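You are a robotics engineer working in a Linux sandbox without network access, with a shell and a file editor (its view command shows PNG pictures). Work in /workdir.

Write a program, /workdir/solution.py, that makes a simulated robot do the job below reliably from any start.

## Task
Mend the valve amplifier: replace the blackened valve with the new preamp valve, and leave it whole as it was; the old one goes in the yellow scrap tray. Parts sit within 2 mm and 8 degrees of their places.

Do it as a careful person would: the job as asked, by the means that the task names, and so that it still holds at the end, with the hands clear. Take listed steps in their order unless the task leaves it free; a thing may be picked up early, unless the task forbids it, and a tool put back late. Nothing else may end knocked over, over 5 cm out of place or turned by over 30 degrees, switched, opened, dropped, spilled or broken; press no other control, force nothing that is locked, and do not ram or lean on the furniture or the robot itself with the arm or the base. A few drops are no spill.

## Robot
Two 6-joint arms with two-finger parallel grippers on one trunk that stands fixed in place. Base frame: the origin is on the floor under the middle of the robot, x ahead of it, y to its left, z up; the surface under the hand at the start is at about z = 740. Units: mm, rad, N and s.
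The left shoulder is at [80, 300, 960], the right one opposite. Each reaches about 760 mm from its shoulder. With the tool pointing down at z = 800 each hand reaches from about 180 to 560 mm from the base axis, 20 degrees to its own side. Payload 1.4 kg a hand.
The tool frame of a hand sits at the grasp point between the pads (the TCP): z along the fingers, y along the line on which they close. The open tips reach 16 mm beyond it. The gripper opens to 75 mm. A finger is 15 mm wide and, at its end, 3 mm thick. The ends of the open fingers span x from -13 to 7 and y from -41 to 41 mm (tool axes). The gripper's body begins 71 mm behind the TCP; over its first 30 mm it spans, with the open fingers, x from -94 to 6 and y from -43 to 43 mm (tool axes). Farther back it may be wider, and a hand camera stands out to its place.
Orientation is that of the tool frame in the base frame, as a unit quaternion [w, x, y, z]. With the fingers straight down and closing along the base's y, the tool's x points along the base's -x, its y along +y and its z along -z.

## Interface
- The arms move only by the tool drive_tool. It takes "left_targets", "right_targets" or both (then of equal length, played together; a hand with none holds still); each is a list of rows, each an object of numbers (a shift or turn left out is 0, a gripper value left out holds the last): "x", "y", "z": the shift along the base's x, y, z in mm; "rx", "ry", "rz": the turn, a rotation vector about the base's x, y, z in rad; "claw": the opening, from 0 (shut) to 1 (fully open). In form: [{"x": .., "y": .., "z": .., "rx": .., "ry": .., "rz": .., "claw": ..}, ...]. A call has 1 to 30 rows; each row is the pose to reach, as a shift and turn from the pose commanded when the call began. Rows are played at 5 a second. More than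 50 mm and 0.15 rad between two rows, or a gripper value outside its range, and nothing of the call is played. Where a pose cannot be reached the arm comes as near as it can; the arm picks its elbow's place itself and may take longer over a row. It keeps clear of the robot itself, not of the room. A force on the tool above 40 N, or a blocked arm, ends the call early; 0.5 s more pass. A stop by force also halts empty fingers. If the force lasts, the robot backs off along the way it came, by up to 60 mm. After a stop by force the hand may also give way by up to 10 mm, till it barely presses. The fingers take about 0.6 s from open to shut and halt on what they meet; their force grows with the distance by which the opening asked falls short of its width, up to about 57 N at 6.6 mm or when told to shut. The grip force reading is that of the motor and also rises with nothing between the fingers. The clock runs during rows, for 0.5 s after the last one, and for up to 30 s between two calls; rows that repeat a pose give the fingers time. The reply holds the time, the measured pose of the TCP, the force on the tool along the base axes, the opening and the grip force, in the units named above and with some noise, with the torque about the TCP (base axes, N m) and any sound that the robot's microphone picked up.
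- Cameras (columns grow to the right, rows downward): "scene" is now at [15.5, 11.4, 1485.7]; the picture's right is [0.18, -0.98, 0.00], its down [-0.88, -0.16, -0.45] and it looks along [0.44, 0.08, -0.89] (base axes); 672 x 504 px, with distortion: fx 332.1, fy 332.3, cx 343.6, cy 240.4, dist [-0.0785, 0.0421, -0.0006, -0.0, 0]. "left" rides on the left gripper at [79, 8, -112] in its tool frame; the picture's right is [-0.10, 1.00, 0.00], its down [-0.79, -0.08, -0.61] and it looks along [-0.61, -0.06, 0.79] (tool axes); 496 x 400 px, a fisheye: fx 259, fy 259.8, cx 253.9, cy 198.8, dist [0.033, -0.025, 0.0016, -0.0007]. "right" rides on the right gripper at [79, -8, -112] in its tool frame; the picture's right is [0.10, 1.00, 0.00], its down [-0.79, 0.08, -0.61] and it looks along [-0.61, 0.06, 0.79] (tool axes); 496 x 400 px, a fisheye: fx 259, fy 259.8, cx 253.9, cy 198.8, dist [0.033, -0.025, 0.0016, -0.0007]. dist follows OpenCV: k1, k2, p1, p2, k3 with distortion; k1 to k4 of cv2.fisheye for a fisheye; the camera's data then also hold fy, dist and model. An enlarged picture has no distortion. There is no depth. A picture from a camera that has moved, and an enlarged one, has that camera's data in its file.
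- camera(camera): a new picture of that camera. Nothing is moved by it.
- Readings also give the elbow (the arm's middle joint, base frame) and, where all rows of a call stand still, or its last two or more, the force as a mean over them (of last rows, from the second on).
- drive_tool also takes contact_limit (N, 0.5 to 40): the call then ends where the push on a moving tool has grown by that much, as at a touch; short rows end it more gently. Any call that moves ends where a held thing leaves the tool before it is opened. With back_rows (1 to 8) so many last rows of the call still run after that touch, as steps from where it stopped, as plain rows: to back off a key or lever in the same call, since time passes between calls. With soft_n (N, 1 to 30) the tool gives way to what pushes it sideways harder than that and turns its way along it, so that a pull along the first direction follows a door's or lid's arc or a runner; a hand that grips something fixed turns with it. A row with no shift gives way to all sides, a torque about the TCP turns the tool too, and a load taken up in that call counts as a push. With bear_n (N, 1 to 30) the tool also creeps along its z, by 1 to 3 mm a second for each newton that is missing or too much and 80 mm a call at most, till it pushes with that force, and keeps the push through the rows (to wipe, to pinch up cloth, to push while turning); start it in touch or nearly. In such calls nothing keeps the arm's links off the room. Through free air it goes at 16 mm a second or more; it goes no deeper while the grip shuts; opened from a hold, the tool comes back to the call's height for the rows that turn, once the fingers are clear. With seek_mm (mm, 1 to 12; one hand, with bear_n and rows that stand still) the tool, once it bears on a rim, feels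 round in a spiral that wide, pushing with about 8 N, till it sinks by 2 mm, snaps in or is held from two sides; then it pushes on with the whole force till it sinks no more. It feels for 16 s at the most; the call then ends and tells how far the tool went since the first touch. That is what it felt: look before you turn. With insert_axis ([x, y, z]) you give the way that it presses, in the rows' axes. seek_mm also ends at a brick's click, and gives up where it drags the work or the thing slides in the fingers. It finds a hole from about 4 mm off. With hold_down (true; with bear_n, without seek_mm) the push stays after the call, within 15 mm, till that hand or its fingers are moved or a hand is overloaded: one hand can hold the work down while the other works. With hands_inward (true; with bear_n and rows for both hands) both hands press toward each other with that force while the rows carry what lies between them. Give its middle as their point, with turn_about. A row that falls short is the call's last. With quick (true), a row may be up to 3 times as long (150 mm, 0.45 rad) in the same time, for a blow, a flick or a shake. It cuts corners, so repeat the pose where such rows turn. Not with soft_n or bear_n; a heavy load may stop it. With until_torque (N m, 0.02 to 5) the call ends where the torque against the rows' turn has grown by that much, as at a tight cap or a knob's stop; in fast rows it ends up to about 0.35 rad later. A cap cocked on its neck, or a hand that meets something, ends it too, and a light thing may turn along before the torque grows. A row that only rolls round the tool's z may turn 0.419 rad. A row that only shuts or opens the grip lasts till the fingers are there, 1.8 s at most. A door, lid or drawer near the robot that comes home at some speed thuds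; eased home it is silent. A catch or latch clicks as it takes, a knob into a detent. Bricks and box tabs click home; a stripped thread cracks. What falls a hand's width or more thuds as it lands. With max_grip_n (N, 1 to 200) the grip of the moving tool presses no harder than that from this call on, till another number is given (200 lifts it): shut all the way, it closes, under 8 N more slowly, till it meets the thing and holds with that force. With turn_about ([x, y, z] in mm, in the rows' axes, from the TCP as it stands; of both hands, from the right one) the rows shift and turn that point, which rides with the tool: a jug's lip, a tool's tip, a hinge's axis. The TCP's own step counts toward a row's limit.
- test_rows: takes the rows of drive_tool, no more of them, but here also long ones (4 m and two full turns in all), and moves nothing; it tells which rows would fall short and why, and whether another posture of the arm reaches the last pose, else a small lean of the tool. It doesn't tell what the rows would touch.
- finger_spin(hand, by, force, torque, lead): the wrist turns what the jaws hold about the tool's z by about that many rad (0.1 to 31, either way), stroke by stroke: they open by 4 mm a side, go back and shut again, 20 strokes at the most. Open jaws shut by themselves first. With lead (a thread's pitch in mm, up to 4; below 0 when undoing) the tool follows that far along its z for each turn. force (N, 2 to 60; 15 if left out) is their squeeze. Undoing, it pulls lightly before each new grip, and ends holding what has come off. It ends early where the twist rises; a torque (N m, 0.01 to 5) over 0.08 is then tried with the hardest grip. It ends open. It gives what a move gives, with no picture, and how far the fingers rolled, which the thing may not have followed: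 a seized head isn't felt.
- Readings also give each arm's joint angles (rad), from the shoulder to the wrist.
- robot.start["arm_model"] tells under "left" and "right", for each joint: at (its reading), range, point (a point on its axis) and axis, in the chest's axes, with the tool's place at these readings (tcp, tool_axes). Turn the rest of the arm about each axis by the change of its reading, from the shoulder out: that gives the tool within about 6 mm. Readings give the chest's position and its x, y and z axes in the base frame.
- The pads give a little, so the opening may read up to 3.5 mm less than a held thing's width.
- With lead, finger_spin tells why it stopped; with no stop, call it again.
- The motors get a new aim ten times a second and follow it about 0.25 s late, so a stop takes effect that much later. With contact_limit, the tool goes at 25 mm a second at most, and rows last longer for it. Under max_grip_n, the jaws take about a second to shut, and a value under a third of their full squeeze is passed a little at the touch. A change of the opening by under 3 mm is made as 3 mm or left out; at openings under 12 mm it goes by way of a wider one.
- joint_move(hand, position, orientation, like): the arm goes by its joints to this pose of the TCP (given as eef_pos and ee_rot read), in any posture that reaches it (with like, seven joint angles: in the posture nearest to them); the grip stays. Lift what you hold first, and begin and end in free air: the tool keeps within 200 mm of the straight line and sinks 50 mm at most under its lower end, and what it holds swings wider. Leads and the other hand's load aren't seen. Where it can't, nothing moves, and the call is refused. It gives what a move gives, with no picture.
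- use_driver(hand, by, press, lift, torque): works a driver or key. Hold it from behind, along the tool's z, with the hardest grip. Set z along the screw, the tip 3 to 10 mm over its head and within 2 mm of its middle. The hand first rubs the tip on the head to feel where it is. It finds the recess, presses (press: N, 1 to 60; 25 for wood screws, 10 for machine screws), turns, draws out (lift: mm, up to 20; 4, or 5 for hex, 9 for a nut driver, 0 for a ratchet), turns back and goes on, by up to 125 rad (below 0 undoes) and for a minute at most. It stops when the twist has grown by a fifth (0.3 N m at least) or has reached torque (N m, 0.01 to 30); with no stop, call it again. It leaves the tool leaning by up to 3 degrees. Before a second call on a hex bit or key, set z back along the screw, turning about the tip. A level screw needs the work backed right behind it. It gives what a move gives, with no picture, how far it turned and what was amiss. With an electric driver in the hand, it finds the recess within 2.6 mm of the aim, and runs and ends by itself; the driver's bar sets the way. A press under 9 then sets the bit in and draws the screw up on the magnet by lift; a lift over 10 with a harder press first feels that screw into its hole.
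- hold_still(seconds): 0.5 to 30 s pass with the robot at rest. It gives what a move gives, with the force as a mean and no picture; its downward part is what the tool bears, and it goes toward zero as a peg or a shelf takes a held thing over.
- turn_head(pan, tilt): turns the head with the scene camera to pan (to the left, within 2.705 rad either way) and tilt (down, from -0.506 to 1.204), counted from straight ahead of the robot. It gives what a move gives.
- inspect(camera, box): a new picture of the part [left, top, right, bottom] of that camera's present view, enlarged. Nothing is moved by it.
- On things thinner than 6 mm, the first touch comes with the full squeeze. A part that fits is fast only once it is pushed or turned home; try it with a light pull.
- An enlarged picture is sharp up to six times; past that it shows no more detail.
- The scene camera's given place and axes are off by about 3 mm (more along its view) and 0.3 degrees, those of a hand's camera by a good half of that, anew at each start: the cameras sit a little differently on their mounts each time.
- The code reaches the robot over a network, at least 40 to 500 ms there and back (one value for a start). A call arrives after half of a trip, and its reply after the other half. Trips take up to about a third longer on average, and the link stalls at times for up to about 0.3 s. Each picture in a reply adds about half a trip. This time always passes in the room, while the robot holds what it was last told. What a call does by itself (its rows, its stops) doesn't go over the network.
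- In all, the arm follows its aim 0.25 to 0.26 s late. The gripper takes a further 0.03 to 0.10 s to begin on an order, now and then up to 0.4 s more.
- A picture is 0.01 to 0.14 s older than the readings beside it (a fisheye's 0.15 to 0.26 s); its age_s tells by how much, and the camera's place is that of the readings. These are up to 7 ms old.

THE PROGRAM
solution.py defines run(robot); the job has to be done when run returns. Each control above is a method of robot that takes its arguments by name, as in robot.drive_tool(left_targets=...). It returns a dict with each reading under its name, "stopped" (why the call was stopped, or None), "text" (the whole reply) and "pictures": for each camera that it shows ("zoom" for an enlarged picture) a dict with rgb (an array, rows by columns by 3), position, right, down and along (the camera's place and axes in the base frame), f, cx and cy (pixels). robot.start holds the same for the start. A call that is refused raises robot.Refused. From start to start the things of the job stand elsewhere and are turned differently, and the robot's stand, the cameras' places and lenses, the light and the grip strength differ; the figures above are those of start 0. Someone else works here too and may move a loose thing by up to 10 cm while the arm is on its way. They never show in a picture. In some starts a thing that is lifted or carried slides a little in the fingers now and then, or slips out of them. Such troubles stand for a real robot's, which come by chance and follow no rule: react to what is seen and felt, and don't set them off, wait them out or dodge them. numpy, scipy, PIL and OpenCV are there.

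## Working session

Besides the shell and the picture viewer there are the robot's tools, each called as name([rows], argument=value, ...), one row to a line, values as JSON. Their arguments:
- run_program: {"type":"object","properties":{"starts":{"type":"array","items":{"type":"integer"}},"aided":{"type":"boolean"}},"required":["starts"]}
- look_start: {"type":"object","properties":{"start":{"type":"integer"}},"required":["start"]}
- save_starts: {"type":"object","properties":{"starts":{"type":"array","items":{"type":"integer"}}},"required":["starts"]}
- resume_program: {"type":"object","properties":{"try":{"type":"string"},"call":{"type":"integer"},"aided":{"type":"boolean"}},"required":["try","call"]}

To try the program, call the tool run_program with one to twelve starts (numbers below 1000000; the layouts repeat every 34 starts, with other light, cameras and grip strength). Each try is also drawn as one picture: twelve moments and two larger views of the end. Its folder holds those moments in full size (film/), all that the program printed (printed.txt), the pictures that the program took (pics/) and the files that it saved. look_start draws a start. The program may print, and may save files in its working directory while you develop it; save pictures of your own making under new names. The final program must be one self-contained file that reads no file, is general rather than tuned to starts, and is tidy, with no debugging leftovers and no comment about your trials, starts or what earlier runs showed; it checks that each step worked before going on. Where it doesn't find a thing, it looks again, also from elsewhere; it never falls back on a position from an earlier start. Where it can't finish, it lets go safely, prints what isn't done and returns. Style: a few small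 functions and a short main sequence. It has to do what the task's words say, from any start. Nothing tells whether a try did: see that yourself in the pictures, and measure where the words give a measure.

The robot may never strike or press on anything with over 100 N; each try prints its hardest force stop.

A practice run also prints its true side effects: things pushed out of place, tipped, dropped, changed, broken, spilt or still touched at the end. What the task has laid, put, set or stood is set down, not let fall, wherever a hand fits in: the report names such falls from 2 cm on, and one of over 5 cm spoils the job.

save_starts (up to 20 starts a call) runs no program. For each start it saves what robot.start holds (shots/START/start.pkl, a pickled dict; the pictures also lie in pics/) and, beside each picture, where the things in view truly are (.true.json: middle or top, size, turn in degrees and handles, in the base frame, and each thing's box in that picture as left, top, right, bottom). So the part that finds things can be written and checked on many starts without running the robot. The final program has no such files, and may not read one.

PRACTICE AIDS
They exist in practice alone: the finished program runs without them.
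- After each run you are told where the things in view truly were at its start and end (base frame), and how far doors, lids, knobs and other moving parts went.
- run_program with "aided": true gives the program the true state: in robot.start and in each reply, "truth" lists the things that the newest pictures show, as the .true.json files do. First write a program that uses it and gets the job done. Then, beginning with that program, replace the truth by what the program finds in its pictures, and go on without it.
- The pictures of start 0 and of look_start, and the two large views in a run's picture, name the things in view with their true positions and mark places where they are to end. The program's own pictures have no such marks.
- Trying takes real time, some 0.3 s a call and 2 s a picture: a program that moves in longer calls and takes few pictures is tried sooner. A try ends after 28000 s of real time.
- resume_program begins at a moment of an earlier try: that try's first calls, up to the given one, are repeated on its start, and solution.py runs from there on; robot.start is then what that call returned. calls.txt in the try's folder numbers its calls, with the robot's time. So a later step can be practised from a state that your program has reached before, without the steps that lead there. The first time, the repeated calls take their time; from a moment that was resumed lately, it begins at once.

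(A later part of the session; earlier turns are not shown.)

```bash
cd /workdir; grep -v -e truth -e STATE runs/007_start0/printed.txt | sed -e 's/  */ /g; s/\[ /[/g' | cut -c1-175 | head -150
```

```text
#1 2.0 l move<travel<park tool [401.3 299.8 947.7] cmd [0. 0. 64.7 0. 0. 0. ] short [-0.8 0. 2.3 -0. 0. 0.1] F [0. -0.8 -1.7] w 74.9 0.1
#2 4.7 l move<travel<park tool [266.3 418.7 950.6] cmd [-131.3 120.2 2.3 0.2 -21.5 0.6] short [3.7 1.3 -0.6 -0. -0.9 -0.8] F [2. 1. 1.6] w 74.9 0.0
#3 6.8 r move<travel<park tool [401.3 -300.5 946.6] cmd [0. 0. 65.2 0. 0. 0. ] short [-1.3 -0.8 3.4 0. -0. -0.1] F [0. 0.7 -1.6] w 74.9 0.1
#4 9.6 r move<travel<park tool [267. -420.4 952.4] cmd [-131.3 -119.5 3.4 0.6 -21.7 -0.6] short [3. 0.4 -2.4 0. -1. 1. ] F [2.3 -1.3 1.5] w 74.9 0.0
 fit1 find<find_amplifier pose [431.7 30.6 802.7 0. 0. 0.1] d [-3.3 0.6 0.7 0. 0. 0.1] share 0.89 n 460
 fit2 find<find_amplifier pose [431.7 30.6 802.7 0. 0. 0.1] d [-3.3 0.6 0.7 0. 0. -5.9] share 0.89 n 460
 fit3 find<find_amplifier pose [431.7 30.6 802.7 0. 0. 0.1] d [-3.3 0.6 0.7 0. 0. 6.1] share 0.89 n 460
 fit4 find_amplifier pose [430.7 29.8 802.6 0. 0. 0.1] d [-1. -0.8 -0.1 0. 0. 0. ] share 0.90 n 531
#8 16.2 l move<travel tool [269.6 420.7 972.7] cmd [0. 0. 22. 0. 0. 0.] short [-3.3 -2. -0.1 -0.4 0.9 0.2] F [0. -1.5 -1.5] w 74.9 0.1
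#9 21.2 l move<travel tool [430.7 150.8 1008.6] cmd [161.1 -270.9 33.9 -18.1 -18. -89.2] short [0. -1. -2. -0.5 -0.1 0. ] F [-4.5 -0.4 -2. ] w 74.9 0.1
 fit5 anchor<hand_view pose [438.7 25.5 805.8 0.3 -3. 0.7] d [8. -4.2 3.2 0.3 -3. 0.6] share 0.89 n 211
#11 24.1 l move<travel<take tool [426.1 28.3 977.4] cmd [-3.7 -126.3 -28.3 -0.1 -2.8 0.5] short [4.6 1.5 -0.9 0.6 -0.4 1.5] F [-2. 1.1 0.3] w 50.2 0.0
 fit6 anchor<hand_view<take pose [430. 22. 807.5 -1.8 -0. 0.6] d [-0.7 -7.7 4.9 -1.8 -0. 0.5] share 0.76 n 131
#13 26.8 l move<settle<take tool [433. 30.7 941.4] cmd [3.8 -1. -31.1 -1.2 -0.5 1.9] short [-2.2 -0.9 0.2 -0.3 0.1 -0.1] F [0.8 0.2 1.3] w 50.2 0.0
 fit7 anchor<hand_view<take pose [431. 29.4 802.9 -0.2 0.1 0.2] d [0.3 -0.4 0.4 -0.2 0.1 0.1] share 0.81 n 154
#15 29.1 l move<settle<take tool [431.7 29.9 917.2] cmd [-1.6 -0.7 -24.4 -0.5 0.2 -0. ] short [-0.9 -0.1 -0.6 -0.3 0.5 -0.2] F [-0.5 0.9 1.5] w 50.2 0.0
#16 31.2 l set_opening<take tool [430.8 30.4 916.1] cmd [0. 0. 0. 0. 0. 0.] short [0.9 -0.5 1.1 0.2 -0.2 -0.2] F [-0.4 -0.9 3.2] w 13.7 57.4
 fit8 anchor<hand_view<take pose [430.9 29.4 802.5 -0.1 0.3 0.2] d [0.2 -0.3 -0. -0.1 0.3 0.1] share 0.75 n 129
#18 33.4 l move<lift tool [430.3 30.6 919.4] cmd [0. -0. 8. -0. 0. -0.] short [-0.3 -0. 4.7 -0.2 -0.2 -0.1] F [-4.4 -0.8 -5.6] w 13.7 56.4
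#19 35.3 l move<lift tool [429.5 31.1 928.4] cmd [-0.3 -0. 12.7 -0.2 -0.2 -0.1] short [0.5 -0.5 3.7 -0.7 -0.7 -0.1] F [0.8 -0.1 -5.2] w 13.7 56.7
#20 37.4 l move<lift tool [430.3 31.4 945.7] cmd [0.5 -0.5 17.7 -0.7 -0.7 -0.1] short [-0.3 -0.8 0.4 -0.4 0. -0.2] F [0.1 0. -6.4] w 13.7 57.1
#21 40.0 l move<lift tool [431.5 32. 1009.7] cmd [-0.3 -0.8 62.4 -0.4 0. -0.2] short [-1.5 -1.4 -1.6 -0.3 0.5 -0.3] F [-3.4 0.2 -6.5] w 13.7 57.2
#22 43.1 l move tool [291.3 -27.1 1006.1] cmd [-136.4 -61.6 -1.6 -0.3 0.5 -0.3] short [3.8 -2.5 2. -0.5 -1.2 0.6] F [3.8 -3.3 -2.5] w 13.7 56.9
#23 46.3 l move tool [294.6 -136. 903.9] cmd [4. -112.5 -102. -0.5 -1.2 0.6] short [0.7 -3.6 0.2 -0.4 0. 0.3] F [-2.2 3.8 -2.9] w 13.7 56.6
#24 48.2 l move<settle<lower tool [296.3 -141.7 868.6] cmd [0.7 -3.6 -37.8 -0.4 0. 0.3] short [-1. 2.1 -2.5 0.1 0.4 -0.2] F [0. 1.1 -2. ] w 13.7 57.1
#25 49.5 l move<settle<lower tool [297.5 -142.1 867.6] cmd [-1. 2.1 -2.5 0.1 0.4 -0.2] short [-2.2 2.5 -1.5 1. 0.7 -0.3] F [1.2 -0.7 -0.6] w 13.7 57.4
#26 50.8 l move<settle<lower tool [296.1 -142.4 867.7] cmd [-2.2 2.5 -1.5 1. 0.7 -0.3] short [-0.8 2.8 -1.6 0.6 0.3 -0.2] F [-0.7 4.1 -2.8] w 13.7 56.8
#27 52.2 l move<settle<lower tool [297.7 -141. 867.8] cmd [-0.8 2.8 -1.6 0.6 0.3 -0.2] short [-2.4 1.4 -1.7 0.7 0.2 -0.3] F [-1.7 0.6 -2.6] w 13.7 57.4
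#28 53.5 l move<settle<lower tool [296.7 -141.5 867.8] cmd [-2.4 1.4 -1.7 0.7 0.2 -0.3] short [-1.4 1.9 -1.7 0.7 0.1 -0.1] F [0.5 -1.1 -1.8] w 13.7 57.6
#29 54.8 l move<settle<lower tool [295.2 -141.5 867.5] cmd [-1.4 1.9 -1.7 0.7 0.1 -0.1] short [0.1 1.9 -1.4 0.3 -0.1 0.1] F [-1.7 3.4 -2.8] w 13.7 57.1
#30 56.1 l move<settle<lower tool [294.9 -141.3 867.5] cmd [0.1 1.9 -1.4 0.3 -0.1 0.1] short [0.4 1.7 -1.4 0.4 0. 0. ] F [1.9 -1.8 -1.3] w 13.7 57.0
#31 57.7 l lower tool [294.7 -140.3 865.9] cmd [0. 0. -2. 0. 0. 0.] short [0.2 -1. -0.4 -0.2 -0.2 0.1] F [1.7 -0.2 2.8] w 13.7 56.7
#32 59.4 l lower tool [294.4 -139.4 864.1] cmd [0.3 0.3 -3. 0.1 -0.1 0. ] short [0.6 -0.6 -1.2 -0.1 -0.1 0. ] F [-0.4 3.1 3.4] w 13.7 57.3
#33 61.2 l lower tool [294.6 -139.2 862.1] cmd [0.5 -0.1 -3. -0. -0.1 0. ] short [0.3 -0.3 -1. 0.1 -0.2 -0.1] F [1.4 1.6 8.9] w 13.7 57.0
#34 63.1 l set_opening<let_go tool [292.8 -137.8 857.6] cmd [0. 0. 0. 0. 0. 0.] short [1.8 -1.4 4.5 -0.7 -0.1 0.4] F [1.6 -0.3 3.2] w 49.8 0.2
#35 65.4 l move<let_go tool [292.4 -139. 913.7] cmd [0. -0. 60. -0. 0. -0.] short [0.4 1.2 3.9 0.1 0.2 0.3] F [-0.7 -0.6 -3. ] w 49.8 0.0
#36 66.8 l move<travel<take tool [292.5 -138.3 928.5] cmd [0. 0. 13.9 0. -0. -0. ] short [-0.1 -0.7 -0.9 0. -0. -0. ] F [0.1 0.2 -2.3] w 49.8 0.1
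#37 71.4 l move<travel<take tool [430.8 100.3 930.2] cmd [138.1 238.1 -0.9 14.4 18.8 79.5] short [-0.2 -0.5 -2.6 0.2 0.2 0.8] F [-2.7 3. -0.9] w 67.6 0.1
#38 72.9 l move<travel<take tool [428.8 100.8 909.6] cmd [-0.2 -0.5 -21.6 0.2 0.2 0.8] short [1.8 -1. -1. -0.3 -0.7 -0.1] F [-0.4 0.4 1.4] w 67.6 0.0
 fit9 anchor<hand_view<take pose [431.3 25.5 801.4 -0.3 -0.6 0.2] d [0.6 -4.2 -1.2 -0.3 -0.6 0.1] share 0.92 n 318
#40 75.7 l move<settle<take tool [431.3 99.7 873. ] cmd [1.1 -4.6 -37.7 -0.6 -1.4 0. ] short [-0.7 0.1 0.5 -0.2 -0.2 -0.3] F [0.5 0.8 1.1] w 67.6 0.0
 fit10 anchor<hand_view<take pose [430.3 28.8 803.6 -0. 0.2 0.1] d [-0.4 -1. 1.1 -0. 0.2 0. ] share 0.85 n 296
#42 78.1 l move<settle<take tool [431.3 99.5 849. ] cmd [-0.9 -0.9 -23.4 -0.2 0. -0.3] short [-0.7 0.2 -0.4 -0.1 0.2 -0.1] F [0. 1.2 1.3] w 67.6 0.1
#43 81.0 l set_opening<take tool [432.1 100.8 846.9] cmd [0. 0. 0. 0. 0. 0.] short [-0.8 -1.3 2.1 0.1 0.1 -0.3] F [-0.3 -0.4 0.5] w 41.8 26.1
 fit11 anchor<hand_view<take pose [430.1 29.8 802.8 -0.2 0.2 0.1] d [-0.6 0.1 0.3 -0.2 0.2 0. ] share 0.81 n 307
#45 83.8 l move<lift tool [433. 98.9 853.1] cmd [0. 0. 8. 0. -0. -0.] short [-0.4 1.7 1.8 -0.1 0.3 0.2] F [0.7 0.4 -2.7] w 40.7 25.9 heard: pop
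#46 85.5 l move<lift tool [432.9 101. 862.9] cmd [-0.4 1.7 9.8 -0.1 0.3 0.2] short [-0.3 -0.4 0. 0. 0. 0. ] F [0.9 -1.1 -1.9] w 40.7 25.8
#47 87.5 l move<lift tool [431.6 101.7 876.5] cmd [-0.3 -0.4 14. 0. -0. -0. ] short [1. -1.1 0.4 -0. -0.1 0. ] F [0.8 -0.5 -2.5] w 40.7 26.4
#48 89.6 l move<lift tool [433.9 100.1 921.5] cmd [1. -1.1 45.4 -0. -0.1 0. ] short [-1.3 0.5 0.4 0.1 -0. 0. ] F [0.8 -0.7 -2.8] w 40.7 26.6
#49 92.0 l move<travel tool [305.7 140.2 925.6] cmd [-126.4 40.3 1.1 0.1 -0. 0. ] short [1.8 0.2 -3. 0.4 -0.5 0.3] F [2.7 -1.6 -0.1] w 40.7 26.6
#50 94.8 l move<travel tool [306.3 140.3 815.7] cmd [1.8 0.2 -110.7 0.4 -0.5 0.3] short [1.2 0.1 -0.8 -0.5 -0.3 0. ] F [1. 0.5 0.6] w 40.7 26.5
#51 96.3 l move<settle<lower tool [308.7 141.6 797. ] cmd [1.2 0.1 -18.8 -0.5 -0.3 0. ] short [-1.2 -1.2 -0.1 0. 0.5 -0.5] F [-0.4 -0.4 2.5] w 40.7 26.2
#52 97.6 l move<settle<lower tool [308.1 140.8 796.7] cmd [-1.2 -1.2 -0.1 0. 0.5 -0.5] short [-0.6 -0.4 0.2 0.1 0.5 -0.3] F [-1.8 -0.1 1.6] w 40.7 26.6
#53 99.1 l lower tool [307.5 141.3 794.1] cmd [0. 0. -2. 0. 0. 0.] short [0.6 -0.5 0.6 -0.2 -0.2 0.1] F [-1.4 1.7 0.2] w 40.7 25.9
#54 100.8 l lower tool [307.3 140.4 790.8] cmd [0. -0.5 -3. -0. 0.1 -0.1] short [0.2 0.4 0.3 -0.1 -0.1 -0. ] F [-2.1 1.2 0.6] w 40.7 26.0
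#55 102.7 l lower tool [307.9 139.8 788.3] cmd [0.1 -0. -3. -0. 0. -0.1] short [-0.5 0.6 -0.5 -0. 0. -0.1] F [-0.4 0.2 1.5] w 40.7 26.4
#56 104.4 l lower tool [308.7 139.6 786.7] cmd [-0.2 0.3 -3. -0. 0. -0.1] short [-1. 0.5 -1.4 0.1 0.1 -0. ] F [0.3 0.4 2.1] w 40.7 26.1
#57 105.7 l lower tool [308.4 139.2 786.4] cmd [-0.6 0.4 -3. 0. 0.1 -0.1] short [-0.3 0.8 -2.7 0.1 0. -0. ] F [-0.5 0.3 2.3] w 40.7 26.1 left hand out of reach, approached as 
#58 107.2 l lower tool [308.4 139.2 786.3] cmd [-0.4 0.6 -3. 0.1 0.1 -0. ] short [-0.4 0.6 -2.9 0.1 -0.1 -0. ] F [-0.4 0.4 1.6] w 40.7 25.6 left hand out of reach, approached 
#59 108.5 l lower tool [308.3 139.3 786.2] cmd [-0.4 0.6 -3. 0.1 -0. -0. ] short [-0.3 0.5 -2.9 0.1 -0. -0. ] F [-0.4 -0.6 2.2] w 40.7 26.3 left hand out of reach, approached 
#60 110.4 l set_opening<let_go tool [308.1 140. 786.2] cmd [0. 0. 0. 0. 0. 0.] short [0.2 -0.7 0. 0. -0. -0.1] F [0.9 -1.4 0.6] w 67.6 0.0
#61 112.8 l move<let_go tool [308.5 137.7 844.5] cmd [0. 0. 60. -0. 0. 0.] short [-0.4 2.3 1.7 0.3 0.5 0.4] F [0.1 0.5 -2.4] w 67.6 0.1
#62 115.5 l move<travel<park tool [309.4 137.3 951.5] cmd [0. 0. 105.5 0. -0. -0. ] short [-0.9 0.4 -1.5 0.1 -0. 0.2] F [1. 0.5 -1.9] w 67.6 0.0
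#63 119.0 l move<travel<park tool [267.1 423.3 950. ] cmd [-39.4 282.7 -1.5 -0.3 1.4 9.9] short [2.9 -3.3 0. -0.2 0.1 -1.3] F [-2.4 -1.7 -1.3] w 67.6 0.0
 fit12 find pose [498.8 -245.1 741.4 0. 0. 3.6] d [-2.4 -0. 0.8 0. 0. 3.5] share 1.00 n 118
 fit13 find pose [498.8 -245.2 741.4 0. 0. 3.7] d [-2.4 -0. 0.8 0. 0. -6.4] share 1.00 n 118
 fit14 find pose [517.4 -224. 740.6 0. 0. -86.3] d [1.2 1.2 0.1 0. 0. 3.6] share 0.41 n 48
 fit15 find pose [488.3 271. 741.4 0. 0. -0.1] d [-1.9 1.1 0.8 0. 0. 4.8] share 0.94 n 75
 fit16 find pose [488.3 270.9 741.4 0. 0. 0.8] d [-1.9 1.1 0.8 0. 0. -4.3] share 0.94 n 75
 fit17 find pose [488.4 271. 741.3 0. 0. -1. ] d [-1.9 1.2 0.8 0. 0. 13.9] share 0.94 n 75
#65 126.1 r move<travel<take tool [429.4 98.8 929.4] cmd [163.6 520.2 -24.8 8.5 -23.1 42.4] short [1.2 1. -1.8 -0.5 0.8 -0.3] F [-3.2 -4.2 -0.8] w 52.1 0.1
#66 127.7 r move<travel<take tool [432.2 99.3 904.7] cmd [1.2 1. -24.8 -0.7 0.6 -0.4] short [-1.6 0.5 -0.1 0.3 0.1 -0.3] F [-0.1 -0.3 1.8] w 52.1 0.0
 fit18 anchor<hand_view<take pose [421.8 33.1 800.8 2. 3.1 -1.9] d [-8.9 3.4 -1.8 2. 3.1 -2. ] share 0.66 n 122
#68 130.3 r move<settle<take tool [430.8 98.4 868.1] cmd [-2.6 -0. -34.8 2.3 3.2 -2.3] short [-0.2 1.4 1.5 1. 0.5 -0.5] F [-2.4 -1.6 0.8] w 52.1 0.1
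 fit19 anchor<hand_view<take pose [430.1 29.9 802.2 0.1 0.2 -0. ] d [-0.6 0.1 -0.3 0.1 0.2 -0.1] share 0.80 n 140
#70 132.6 r move<settle<take tool [432.7 101.2 847.9] cmd [-0.5 1.4 -23.7 1.1 0.6 -0.6] short [-2.1 -1.4 -3.3 -0.3 0.5 0.1] F [0.2 0. 2.2] w 52.1 0.0
#71 133.9 r move<settle<take tool [433.9 102.4 846.8] cmd [-2.1 -1.4 -3.3 -0.3 0.5 0.1] short [-3.3 -2.6 -2.2 -1.1 0.9 -0. ] F [0.6 1.1 3.9] w 52.1 0.2
#72 135.3 r move<settle<take tool [432.8 102.8 847. ] cmd [-3.3 -2.6 -2.2 -1.1 0.9 0. ] short [-2.2 -3. -2.4 -0.8 0.7 -0.1] F [0.7 1.3 1.5] w 52.1 0.1
#73 136.6 r move<settle<take tool [432.4 101.2 846. ] cmd [-2.2 -3. -2.4 -0.8 0.7 -0.1] short [-1.8 -1.4 -1.4 -0.3 0.1 0.1] F [-2.4 -2.5 2.6] w 52.1 0.1 heard: pop
#74 137.9 r move<settle<take tool [432.7 102. 846.3] cmd [-1.8 -1.4 -1.4 -0.3 0.1 0.1] short [-2.1 -2.2 -1.7 -0.7 0.5 -0. ] F [3.2 3.7 5. ] w 52.1 0.1
#75 139.2 r move<settle<take tool [432.5 101.9 846.4] cmd [-2.1 -2.2 -1.7 -0.7 0.5 -0. ] short [-1.9 -2.1 -1.8 -0.7 0.5 -0. ] F [3.3 3.8 3.8] w 52.1 0.1
#76 140.6 r move<settle<take tool [431.3 101.4 845.9] cmd [-1.9 -2.1 -1.8 -0.7 0.5 -0. ] short [-0.7 -1.6 -1.3 -0.1 0.5 0. ] F [0.7 1.8 4.3] w 52.1 0.1
#77 143.7 r set_opening<take tool [424.6 96. 840.5] cmd [0. 0. 0. 0. 0. 0.] short [6.7 5.4 5.4 1.3 -2.3 -0.2] F [-1.5 -1.9 4.3] w 27.7 25.9
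 fit20 anchor<hand_view<take pose [430.1 29.2 801.7 -0. -0.3 -0. ] d [-0.6 -0.6 -0.9 -0. -0.3 -0.1] share 0.82 n 162
#79 145.8 r move<lift tool [424.9 96.8 845.2] cmd [0. 0. 8. 0. 0. -0.] short [0.3 -0.3 4.2 0. 0. -0. ] F [1.2 2. -1.4] w 27.7 25.2 heard: pop
#80 147.8 r move<lift tool [424.1 95.9 856.4] cmd [0.3 -0.3 12.2 0. 0. -0. ] short [1.1 0.6 1. 0.3 -0.2 0.1] F [2. 2.5 -2.1] w 27.7 25.8
#81 149.7 r move<lift tool [419.5 90.7 864.7] cmd [1.1 0.6 15. 0.3 -0.2 0.1] short [5.7 5.8 6.7 1.8 -1.7 0.1] F [1.5 1.1 -1.9] w 27.7 26.0
#82 151.7 r move<lift tool [425.6 97.1 901.8] cmd [5.7 5.8 36.7 1.8 -1.7 0.1] short [-0.4 -0.6 -0.4 -0.2 0.2 0.1] F [-0.5 -0.2 -2. ] w 27.7 25.8
#83 153.6 r move tool [363.5 23.4 910. ] cmd [-60.3 -70.7 9.6 -0.2 0.2 0.1] short [1.8 3. 1.4 0.7 -0.7 0.4] F [3.1 4.2 -0.3] w 27.7 25.2
#84 157.3 r move tool [502.2 -242.5 937.8] cmd [135.3 -268.6 21.4 -8.7 16.5 -30.5] short [-3.4 -2.7 -6.4 -1. 1.5 0.4] F [-4.3 0. -2.4] w 27.7 25.8
#85 159.4 r move tool [496. -245.4 831. ] cmd [-3.4 -2.7 -106.4 -1.9 11.6 0.8] short [2.8 0.2 0.4 0. -1.1 -0.3] F [-4.6 0. -0.2] w 27.7 25.8
#87 162.7 r move tool [493.8 -246.2 802. ] cmd [-2.2 -0.6 -29.6 0. -1.1 -0.2] short [0. 0.2 -0.6 -0.1 0.2 -0.1] F [0.5 0.5 1.8] w 27.7 25.3
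#88 164.5 r move tool [493.2 -244.7 793.2] cmd [0. 0.2 -8.6 -0.1 0.2 -0.1] short [0.6 -1.3 0.2 0.1 -0.1 -0.3] F [-4.5 -2. 2.9] w 27.7 25.1
#89 166.3 r move tool [496.7 -246. 791.1] cmd [8.5 0. -5.8 0.1 -0.1 -0.3] short [5. 1.3 -3.7 0.1 -1.1 -0. ] F [-4.6 -0.6 11.2] w 27.7 27.2
#90 168.4 r move tool [514.1 -242.2 778.4] cmd [11.9 2.6 -11.7 0.1 -1.1 -0. ] short [-5.5 -1.2 1. -0.4 1. 0. ] F [-0.5 0.2 6.4] w 27.7 27.8
#91 170.0 r move tool [518.2 -242.5 773.5] cmd [-0.6 -0.4 -7. -0.4 1. 0. ] short [-4.7 -0.1 -2.1 -0.4 1.3 0. ] F [-4. 0. 9.2] w 27.7 27.7
#92 171.7 r move tool [520.2 -240.9 768.6] cmd [-0.7 0.6 -8.1 -0.4 1.3 0. ] short [-2.7 -1. -3.2 -0.1 0.3 0. ] F [-4.1 -0.7 16.5] w 27.7 27.9
#94 174.4 r set_opening<let_go tool [516.3 -241.9 760.7] cmd [0. 0. 0. 0. 0. 0.] short [3.9 1. 7.9 0.4 -0.9 0. ] F [-5.7 -1.1 3.6] w 51.7 0.1
#95 177.5 r move<let_go tool [514.8 -242. 857.2] cmd [-0. 0. 100. 0. -0. 0.] short [1.5 0.1 3.5 0. -0.2 0. ] F [-0.3 -0.1 -2.1] w 51.7 0.1
#96 180.0 r move<travel<park tool [516.3 -242.9 953.1] cmd [-0. 0. 92.8 0. -0. 0. ] short [-1.5 0.9 -3.1 -0. 0.6 0. ] F [-7.3 -0.5 -2.4] w 51.7 0.0
#97 183.7 r move<travel<park tool [269.7 -421.2 949.1] cmd [-246.3 -177.1 -3.1 0.1 -6.8 -10.2] short [0.3 1.2 0.9 0.9 -0.5 1.1] F [1.7 -0.8 0.7] w 51.7 0.0
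#98 187.1 l move<travel tool [490.2 269.3 928.6] cmd [221.2 -152.3 -22.4 0.3 -0.3 -11.4] short [-1.9 1.7 -1. 0. 0.3 1.7] F [-4.9 0.5 -1.9] w 57.4 0.0
#99 188.8 l move<travel tool [485.5 270.7 884.3] cmd [-1.9 1.7 -44.2 0. 0.3 1.7] short [2.8 0.3 0.1 -0. -0.8 -0.1] F [-0.7 0. 3. ] w 57.4 0.1
 fit21 anchor<hand_view pose [434.7 42.1 787.9 2.3 -1.3 -0.1] d [4. 12.3 -14.6 2.3 -1.3 -0.2] share 0.83 n 175
 fit22 pose [483.3 271.2 745.3 -0.1 -0.1 0. ] d [-5. 0.3 3.9 -0.1 -0.1 0.1] share 0.95 n 101
#101 191.8 l move<settle tool [484.2 269.4 839.4] cmd [0.5 9.1 -50.3 2.3 -2.1 -0. ] short [-0.9 1.9 -1.1 0.7 -0.3 -0.8] F [-1.1 0.1 2.8] w 57.4 0.0
#102 193.1 l move<settle tool [482.7 271.7 836.8] cmd [-0.9 1.9 -1.1 0.7 -0.2 -0.8] short [0.6 -0.4 1.5 0.2 -0.2 -0.2] F [-0.3 0.6 2.4] w 57.4 0.2
#103 194.5 l move<settle tool [482.5 271.3 835.4] cmd [0.6 -0.4 1.5 0.2 -0.2 -0.2] short [0.8 0. 2.9 -0.3 0.1 0.1] F [0.7 -0.3 -0.8] w 57.4 0.0
#104 195.8 l move<settle tool [485.6 271.9 838.1] cmd [0.8 0. 2.9 -0.3 0.1 0.1] short [-2.3 -0.6 0.2 -0.3 0.6 -0. ] F [-0.9 0.1 -1.9] w 57.4 0.1
#105 197.2 l move<settle tool [484.4 272.2 838.4] cmd [-2.3 -0.6 0.2 -0.3 0.6 -0. ] short [-1.1 -0.9 -0.1 -0.3 0.2 -0. ] F [-0.2 0.3 -1.8] w 57.4 0.0
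#106 198.5 l move<settle tool [484.3 271.9 839.5] cmd [-1.1 -0.9 -0.1 -0.3 0.2 -0. ] short [-1. -0.6 -1.2 0.1 -0.1 -0.1] F [-2.3 0.3 -1.9] w 57.4 0.1
#107 199.9 l move<settle tool [483.5 271.2 839.1] cmd [-1. -0.6 -1.2 0.1 -0.1 -0.1] short [-0.2 0.1 -0.8 0. -0.1 0. ] F [3.4 -0.6 0.4] w 57.4 0.0
 fit23 anchor<hand_view pose [431.2 28.5 805.6 -1.1 -0.3 0.4] d [0.4 -1.3 3. -1.1 -0.3 0.3] share 0.71 n 136
 fit24 pose [484. 272.4 747.1 0.3 -0.1 -0.5] d [0.7 1.2 1.9 0.3 0. -0.5] share 0.92 n 98
#109 202.5 l move<settle tool [481.9 271.9 812.9] cmd [-0.6 0.6 -30.2 -0.7 -0.4 -0.2] short [2. 0.2 -2.8 -0.2 -0.4 -0.1] F [-0.8 -0.3 2.5] w 57.4 0.1
#110 203.9 l move<settle tool [482.5 272.5 809. ] cmd [2. 0.2 -2.8 -0.2 -0.4 -0.1] short [1.4 -0.4 1.1 0.1 -0.2 -0.1] F [-2.6 -0.4 1.2] w 57.4 0.0
#111 205.2 l move<settle tool [483.6 272. 809.3] cmd [1.4 -0.4 1.1 0.1 -0.2 -0.1] short [0.3 0.1 0.8 0.1 -0.1 -0.1] F [-4.1 0.9 1.4] w 57.4 0.0
#112 206.5 l move<settle tool [484.7 271.5 810.5] cmd [0.3 0.1 0.8 0.1 -0.1 -0.1] short [-0.8 0.6 -0.4 0.1 0.1 0.2] F [-1.2 -0.4 0.7] w 57.4 0.0
#113 207.8 l move<settle tool [483.2 272.4 809.2] cmd [-0.8 0.6 -0.4 0.1 0.1 0.2] short [0.7 -0.3 0.9 0.1 0.1 0.1] F [1.6 1. 0.1] w 57.4 0.0
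#114 209.1 l move<settle tool [483.5 272.1 809.2] cmd [0.7 -0.3 0.9 0.1 0.1 0.1] short [0.4 -0. 0.9 0.1 0.1 0.1] F [-2.7 0.3 0.8] w 57.4 0.1
#115 210.5 l move<settle tool [488.4 270.4 813. ] cmd [0.4 -0. 0.9 0.1 0.1 0.1] short [-4.5 1.7 -2.9 -0.1 0.9 0.3] F [1. 0.9 0.7] w 57.4 0.0
#116 213.4 l set_opening tool [488.5 271.1 812.7] cmd [0. 0. 0. 0. 0. 0.] short [-0.1 -0.7 0.3 0. -0. -0.1] F [-0.3 -0.5 2.2] w 27.7 33.6
 fit25 anchor<hand_view pose [431.1 28.2 801.4 0.9 0.4 0.1] d [0.4 -1.5 -1.1 0.9 0.4 0. ] share 0.64 n 107
 fit26 pose [483.8 272.6 744.5 -0.1 -0.1 -0.5] d [-0.2 0.2 -2.6 -0.4 0. -0. ] share 0.91 n 96
#119 216.3 l move<lift tool [486.9 272.7 814.4] cmd [0. 0. 8. -0. 0. -0.] short [1.1 0.1 4.1 -0. -0.2 -0. ] F [0.6 0.7 -3.5] w 27.7 33.6
#120 218.2 l move<lift tool [487. 273.6 826.2] cmd [1.1 0.1 12.1 -0. -0.2 -0. ] short [1. -0.8 0.3 -0.1 -0.5 -0.1] F [0.6 -0.3 -2.3] w 27.7 33.8
#121 220.1 l move<lift tool [488.3 272.6 840.7] cmd [1. -0.8 14.3 -0.1 -0.5 -0.1] short [-0.3 0.2 -0.2 -0. 0.1 0.1] F [1.4 -0.3 -2.9] w 27.7 33.3
#122 221.7 l move<lift tool [488.5 272.9 859. ] cmd [-0.3 0.2 19.8 -0. 0.1 0.1] short [-0.5 -0.1 1.5 -0. 0.1 0.1] F [0.2 -0.5 -2.5] w 27.7 32.8
#123 223.4 l move<travel tool [487.1 273. 902.6] cmd [0. 0. 43.5 0. -0. -0. ] short [1.4 -0.1 -0.1 0. -0. -0. ] F [-0.5 0.7 -3.2] w 27.7 33.6
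#124 226.2 l move<travel tool [435.8 95.7 907.4] cmd [-52.2 -173. -0.1 0. 0.2 0.7] short [-0.9 4.3 -4.9 0.2 0.2 0.5] F [-3.3 3.5 -1.9] w 27.7 33.0
#125 227.5 l move<settle<travel tool [432.6 101.9 901.7] cmd [-0.9 4.3 -4.9 0.2 0.2 0.5] short [2.3 -1.9 0.8 -0.4 -0.7 0. ] F [-0.7 0.7 -0.4] w 27.7 32.9
#126 229.1 l move<travel tool [434.5 101.2 877.9] cmd [2.3 -1.9 -25.1 -0.4 -0.8 0. ] short [0.4 -1.2 -1.3 0. -0.1 0. ] F [0.3 0. 1.5] w 27.7 33.0
 fit27 anchor<hand_view pose [428.4 22.8 808.1 -2. 0.7 0.1] d [-2.3 -7. 5.5 -2. 0.7 0. ] share 0.87 n 284
#128 231.0 l move<settle tool [436.2 101.4 868.2] cmd [-1. -5.8 -6.5 -2. 0.6 -0.1] short [-1.2 -1.5 0.4 -0.6 0.6 -0.3] F [-0.7 0.3 1.2] w 27.7 33.4
#129 232.3 l move<settle tool [435.7 99.3 867.9] cmd [-1.2 -1.5 0.4 -0.6 0.6 -0.3] short [-0.7 0.6 0.7 0.1 0.2 0.1] F [-3. 1.5 0.8] w 27.7 33.3
#130 233.6 l move<settle tool [436.8 98.4 869.2] cmd [-0.7 0.6 0.7 0.1 0.2 0. ] short [-1.8 1.5 -0.6 0.5 0.3 0. ] F [-3.7 1.6 -0.8] w 27.7 33.6
#131 235.0 l move<settle tool [434.8 99.7 869.1] cmd [-1.8 1.5 -0.6 0.5 0.3 0. ] short [0.2 0.2 -0.5 0.1 -0.3 -0.1] F [1.2 -0.5 1. ] w 27.7 33.1
 fit28 anchor<hand_view pose [430.3 29.3 803.2 -0.1 0.1 0.1] d [-0.4 -0.4 0.7 -0.1 0.1 -0. ] share 0.85 n 277
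 fit29 anchor<hand_view pose [430.8 29.8 802.5 -0. -0. 0.1] d [0. -0. -0.1 -0. -0. 0. ] share 0.84 n 278
```

```bash
cd /workdir && cat build.sh && cat dev/p1_geom.py dev/p2_vis.py
```

```text
#!/bin/bash
cd /workdir/dev; cat p1_geom.py p2_vis.py p3_models.py p4_arm.py p5_job.py $@ > ../solution.py; python3 -m py_compile ../solution.py && rm -rf ../__pycache__
from collections import namedtuple

import cv2
import numpy as np
from scipy.ndimage import gaussian_filter1d, map_coordinates, maximum_filter1d
from scipy.spatial.transform import Rotation

X, Y, Z = np.eye(3)
DEG = np.pi / 180


# ---------------------------------------------------------------- poses (4 x 4, mm)

def unit(v):
    return v / (np.linalg.norm(v, axis=-1, keepdims=True) + 1e-12)


def pose(position=(0, 0, 0), turn=(0, 0, 0)):
    T = np.eye(4)
    T[:3, :3] = Rotation.from_rotvec(turn).as_matrix()
    T[:3, 3] = position
    return T


def shift(x=0, y=0, z=0):
    return pose((x, y, z))


def spin(axis, degrees):
    return pose(turn=axis * degrees * DEG)


def apply(T, points):
    return np.asarray(points, float) @ T[:3, :3].T + T[:3, 3]


def gap(A, B):
    """Shift and rotation vector that lead from pose A to pose B."""
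    return np.r_[B[:3, 3] - A[:3, 3], Rotation.from_matrix(B[:3, :3] @ A[:3, :3].T).as_rotvec()]


def moved(T, step, pivot=None):
    pivot = T[:3, 3] if pivot is None else pivot
    return pose(pivot + step[:3], step[3:]) @ pose(-pivot) @ T


def heading_of(T):
    return np.arctan2(T[1, 0], T[0, 0]) / DEG


inv = np.linalg.inv


# ---------------------------------------------------------------- pictures and model fitting

class View:
    """A picture, colour-balanced on the green mat, with its camera model."""

    def __init__(self, picture, gain=None):
        rgb = picture["rgb"].astype(np.float32)
        if gain is None:
            r, g, b = rgb.reshape(-1, 3).T
            mat = (g > 1.08 * r) & (g > b) & (g > 45)
            gain = COLOUR["mat"] / np.median(rgb.reshape(-1, 3)[mat], axis=0) if mat.sum() > 500 else np.ones(3)
        self.gain, self.rgb = gain, (rgb * gain).astype(np.float32)
        self.size = np.array(rgb.shape[1::-1])
        self.eye = np.array(picture["position"], float)
        self.axes = Rotation.from_matrix(np.transpose([picture[k] for k in ("right", "down", "along")])).as_matrix()
        self.f = np.array([picture["f"], picture.get("fy", picture["f"])])
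        self.centre = np.array([picture["cx"], picture["cy"]])
        self.dist = np.array(picture.get("dist", np.zeros(5)), float)
        self.fisheye = picture.get("model") == "fisheye"

    def shift_by(self, T):
        self.eye, self.axes = apply(T, self.eye), T[:3, :3] @ self.axes

    def project(self, points):
        x, y, z = np.moveaxis((np.asarray(points, float) - self.eye) @ self.axes, -1, 0)
        k = self.dist
        if self.fisheye:
            r = np.hypot(x, y) + 1e-9
            angle = np.arctan2(r, z)
            scale = angle * np.polyval([*k[::-1], 1], angle ** 2) / r
            return np.stack([x * scale, y * scale], -1) * self.f + self.centre
        x, y = x / np.maximum(z, 1), y / np.maximum(z, 1)
        r = x * x + y * y
        scale = np.polyval([k[4], k[1], k[0], 1], r) + 2 * k[2] * y + 2 * k[3] * x
        return np.stack([x * scale + k[3] * r, y * scale + k[2] * r], -1) * self.f + self.centre

    def inside(self, pixels, margin=3):
        return ((pixels > margin) & (pixels < self.size - 1 - margin)).all(-1)

    def colours(self, pixels):
        return np.stack([map_coordinates(self.rgb[..., c], [pixels[..., 1], pixels[..., 0]], order=1, mode="nearest")
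                         for c in range(3)], -1)


class Solid(namedtuple("Solid", "frame half colour circular rounding traced")):
    """A box or cylinder of a model. One that is not traced only hides or backs the others."""

    def distance(self, eye, rays, shrink):
        """How far along each ray the solid begins (inf for a miss)."""
        eye, rays = apply(inv(self.frame), eye), rays @ self.frame[:3, :3]
        half = np.maximum(self.half - shrink, 0.01)
        with np.errstate(all="ignore"):
            a, b = (-half - eye) / rays, (half - eye) / rays
            near, far = np.minimum(a, b).max(-1), np.maximum(a, b).min(-1)
            if self.circular:
                flat = (rays[:, :2] ** 2).sum(-1)
                mid = -rays[:, :2] @ eye[:2] / flat
                chord = np.sqrt(mid ** 2 - (eye[:2] @ eye[:2] - half[0] ** 2) / flat)
                near, far = np.maximum(near, mid - chord), np.minimum(far, mid + chord)
            return np.where((near <= far) & (near > 0), near, np.inf)

    def outline(self, eye, spacing):
        """Points of the outline as seen from the eye, with the directions along it and out of it."""
        half, turn = np.maximum(self.half - self.rounding, 0.01), self.frame[:3, :3]

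        def line(middle, axis, reach):
            count = int(2 * reach / spacing)
            return middle + np.outer((np.arange(count) - (count - 1) / 2) * spacing, axis), np.tile(axis, (count, 1))

        if self.circular:
            angles = np.linspace(0, 2 * np.pi, max(16, int(2 * np.pi * self.half[0] / spacing)), endpoint=False)
            radial = np.stack([np.cos(angles), np.sin(angles), 0 * angles], -1)
            lines = [(half[0] * radial + end * half[2] * Z, np.cross(Z, radial)) for end in (-1, 1)]
            toward = apply(inv(self.frame), eye) * (1, 1, 0)
            angle = np.arccos(half[0] / max(half[0], np.linalg.norm(toward)))
            lines += [line(apply(pose(turn=side * angle * Z), unit(toward) * half[0]), Z, half[2]) for side in (-1, 1)]
        else:
            lines = [line((a * u + b * v) * half, w, w @ half - 1)
                     for u, v, w in ((X, Y, Z), (Y, Z, X), (Z, X, Y)) for a in (-1, 1) for b in (-1, 1)]
        spokes, along = (np.vstack(part) @ turn.T for part in zip(*lines))
        points = spokes + self.frame[:3, 3]
        out = unit(np.cross(along, points - eye))
        out *= np.sign((out * spokes).sum(-1))[:, None]
        keep = np.isinf(self.distance(eye, unit(points + 0.005 * out - eye), self.rounding))
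        return (points + self.rounding * out)[keep], along[keep], out[keep]


def box(xs, ys, zs, colour, rounding=0.0, traced=True, circular=False):
    spans = np.array([xs, ys, zs], float)
    return Solid(pose(spans.mean(1)), np.ptp(spans, axis=1) / 2, COLOUR[colour], circular, rounding, traced)


def cylinder(x, y, radius, zs, colour, **options):
    return box((x - radius, x + radius), (y - radius, y + radius), zs, colour, circular=True, **options)


def placed(model, T, **changes):
    return [solid._replace(frame=T @ solid.frame, **changes) for solid in model]


Edges = namedtuple("Edges", "points pixels normals inner outer")
Fit = namedtuple("Fit", "pose share count")


def visible_edges(view, model, T, backdrop, spacing):
    """The model's outline points that lie in view, with the colours expected on their two sides."""
    eye = apply(inv(T), view.eye)
    traced = [i for i, solid in enumerate(model) if solid.traced]
    outlines = [model[i].outline(eye, spacing) for i in traced]
    owner = np.repeat(traced, [len(o[0]) for o in outlines])
    points, along, out = (np.vstack(part) for part in zip(*outlines))
    depth = np.linalg.norm(points - eye, axis=1)
    margin = out * depth[:, None] * 1.5 / view.f[0]
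    inside, outside = (np.array([solid.distance(eye, unit(points + side * margin - eye), 0.3 * solid.rounding)
                                 for solid in model]) for side in (-1, 1))
    inside[owner, np.arange(len(owner))] = outside[owner, np.arange(len(owner))] = np.inf
    palette = np.array([solid.colour for solid in model])
    inner = palette[owner]
    outer = np.where(np.isinf(outside.min(0))[:, None], COLOUR[backdrop], palette[outside.argmin(0)])
    points, along, out = apply(T, points), along @ T[:3, :3].T, out @ T[:3, :3].T
    pixels = view.project(points)
    normals = unit(view.project(points + 0.1 * along) - pixels)[:, ::-1] * (1, -1)
    normals *= np.sign(((view.project(points + 0.1 * out) - pixels) * normals).sum(1))[:, None]
    keep = (np.minimum(inside.min(0), outside.min(0)) > depth * (1 - 5 / view.f[0])) & (inner != outer).any(1)
    keep &= view.inside(pixels) & ((points - view.eye) @ view.axes[:, 2] > 10)
    return Edges(*(part[keep] for part in (points, pixels, normals, inner, outer)))


def edge_strength(view, edges, offsets, span):
    """How much the picture looks like each edge's colour step, at these offsets along its normal (1 = fully)."""
    inner, outer = edges.inner, edges.outer
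    shading = 0.1 * (inner[:, :, None] * inner[:, None] + outer[:, :, None] * outer[:, None]) + 150 * np.eye(3)
    channel = np.linalg.solve(shading, (outer - inner)[..., None])[..., 0]
    channel /= (channel * (outer - inner)).sum(1, keepdims=True)
    pixels = edges.pixels[:, None] + edges.normals[:, None] * offsets[:, None]
    tangent = edges.normals[:, None, ::-1] * (1, -1)
    rgb = np.mean([view.colours(pixels + k * tangent) for k in (-1, 0, 1)], 0)
    per_pixel = 1 / (offsets[1] - offsets[0])
    slope = gaussian_filter1d((rgb * channel[:, None]).sum(-1), per_pixel, order=1) * per_pixel
    light = (gaussian_filter1d(rgb.mean(-1), span * per_pixel) + 20) / ((inner + outer).mean(1, keepdims=True) / 2 + 20)
    return 4 * slope / np.maximum(light, 0.3) * view.inside(pixels, 1)


def search(strength, slopes, tries=1200):
    """The step (in units of the spread) that lays most of the outline on edges; slopes are pixels per unit."""
    random, reach = np.random.default_rng(0), strength.shape[1] // 2
    mean, root = np.zeros(slopes.shape[1]), np.eye(slopes.shape[1])
    for _ in range(9):
        blur = max(0.6, 0.2 * np.median(np.linalg.norm(slopes @ root, axis=1)))
        score = gaussian_filter1d(maximum_filter1d(np.clip(strength - 0.1, 0, 0.5), 2 * int(blur) + 1), blur)
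        steps = mean + random.standard_normal((tries, len(mean))) @ root.T
        columns = np.clip(np.rint(steps @ slopes.T + reach).astype(int), 0, 2 * reach)
        total = score[np.arange(len(score)), columns].mean(1) - 0.002 * (steps ** 2).sum(1)
        best = steps[np.argsort(-total)[:tries // 20]]
        mean = best.mean(0)
        root = np.linalg.cholesky(np.atleast_2d(np.cov(best.T)) + 0.1 * root @ root.T)
    return mean


def nearest_edges(view, edges, reach):
    """Offset in pixels of the edge next to each outline point, and a weight for it."""
    offsets = np.arange(-reach - 3, reach + 3.1, 0.5)
    strength = edge_strength(view, edges, offsets, 20)
    peak = (strength * np.exp(-0.5 * (offsets / reach) ** 2))[:, 3:-3].argmax(1) + 3
    rows = np.arange(len(peak))
    for _ in range(2):
        peak += np.argmax([strength[rows, peak + k] for k in (-1, 0, 1)], 0) - 1
    a, b, c = (strength[rows, peak + k] for k in (-1, 0, 1))
    found = offsets[peak] + 0.25 * (c - a) / np.maximum(2 * b - a - c, 1e-6)
    return found, np.clip((b - 0.12) / 0.3, 0, 1) * (b >= np.maximum(a, c))


def fit(view, model, guess, spread, pivot=None, backdrop="mat", spacing=4.0):
    """Pose of the model in the picture. Spread: how far the guess may be off, in mm and degrees about the pivot."""
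    pivot = guess[:3, 3] if pivot is None else pivot
    basis = (np.diag(spread) if np.ndim(spread) == 1 else np.array(spread)) * [1, 1, 1, DEG, DEG, DEG]
    basis = basis[basis.any(1)]
    step = np.zeros(len(basis))
    for reach in (0, 5, 3, 2):
        T = moved(guess, step @ basis, pivot)
        edges = visible_edges(view, model, T, backdrop, spacing)
        if len(edges.points) < 12:
            return Fit(guess, 0.0, 0)
        nudges = [moved(guess, (step + 0.01 * e) @ basis, pivot) @ inv(T) for e in np.eye(len(basis))]
        slopes = np.transpose([((view.project(apply(N, edges.points)) - edges.pixels) * edges.normals).sum(1) / 0.01
                               for N in nudges])
        if not reach:
            wide = int(np.clip(2.5 * np.percentile(np.linalg.norm(slopes, axis=1), 80), 8, 120))
            step = search(edge_strength(view, edges, np.arange(-wide, wide + 1.0), 3), slopes)
            continue
        found, trust = nearest_edges(view, edges, reach)
        change = np.zeros(len(basis))
        for scale in np.geomspace(reach, 0.2 * reach + 0.3, 6):
            weight = trust / (1 + ((found - slopes @ change) / scale) ** 2) ** 2
            weighted = slopes.T * weight
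            change = np.linalg.solve(weighted @ slopes + np.eye(len(basis)), weighted @ found - step)
        step = step + change
    agrees = (trust > 0.2) & (np.abs(found - slopes @ change) < 1.2)
    return Fit(moved(guess, step @ basis, pivot), agrees.mean(), agrees.sum())


def likeness(view, colour):
    """Picture of how nearly each pixel has this colour, whatever the shade."""
    def features(rgb):
        r, g, b = np.moveaxis(np.log(rgb + 12), -1, 0)
        return np.stack([(r - g) / 0.13, (g - b) / 0.15, (r + g + b) / 1.6], -1)

    seen = features(cv2.GaussianBlur(view.rgb, (0, 0), 0.7))
    odds = lambda c: 1 / (1 + ((seen - features(c)) ** 2).sum(-1)) ** 2
    return odds(colour) / sum(odds(c) for c in COLOUR.values())


def find(view, model, middle, reach, turns=(0,), spread=(5, 5, 2, 0, 0, 5), spacing=4.0):
    """The best fit of the model anywhere within reach (x, y) of the middle pose, at any of these turns."""
    grid = np.mgrid[-reach[0]:reach[0] + 1:5, -reach[1]:reach[1] + 1:5, 0:1].reshape(3, -1).T
    maps, candidates = {}, []
    for turn in turns:
        T = spin(Z, turn) @ pose(-middle[:3, 3]) @ middle
        T[:3, 3] = middle[:3, 3]
        edges = visible_edges(view, model, T, "mat", 2 * spacing)
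        score = np.zeros(len(grid))
        for point, pixel, normal, inner, outer in zip(*edges):
            at, sides = view.project(point + grid), []
            width = max(1.5, 3 * view.f[0] / np.linalg.norm(point - view.eye))
            for colour, side in ((inner, -width), (outer, width)):
                if tuple(colour) not in maps:
                    maps[tuple(colour)] = likeness(view, colour)
                sides.append(map_coordinates(maps[tuple(colour)], (at + side * normal).T[::-1], order=0))
            score += np.sqrt(sides[0] * sides[1]) / len(edges.points)
        candidates.append((score.max(), pose(grid[score.argmax()]) @ T))
    candidates.sort(key=lambda candidate: -candidate[0])
    return max((fit(view, model, T, spread, spacing=spacing) for _, T in candidates[:3]), key=lambda f: f.count)
```

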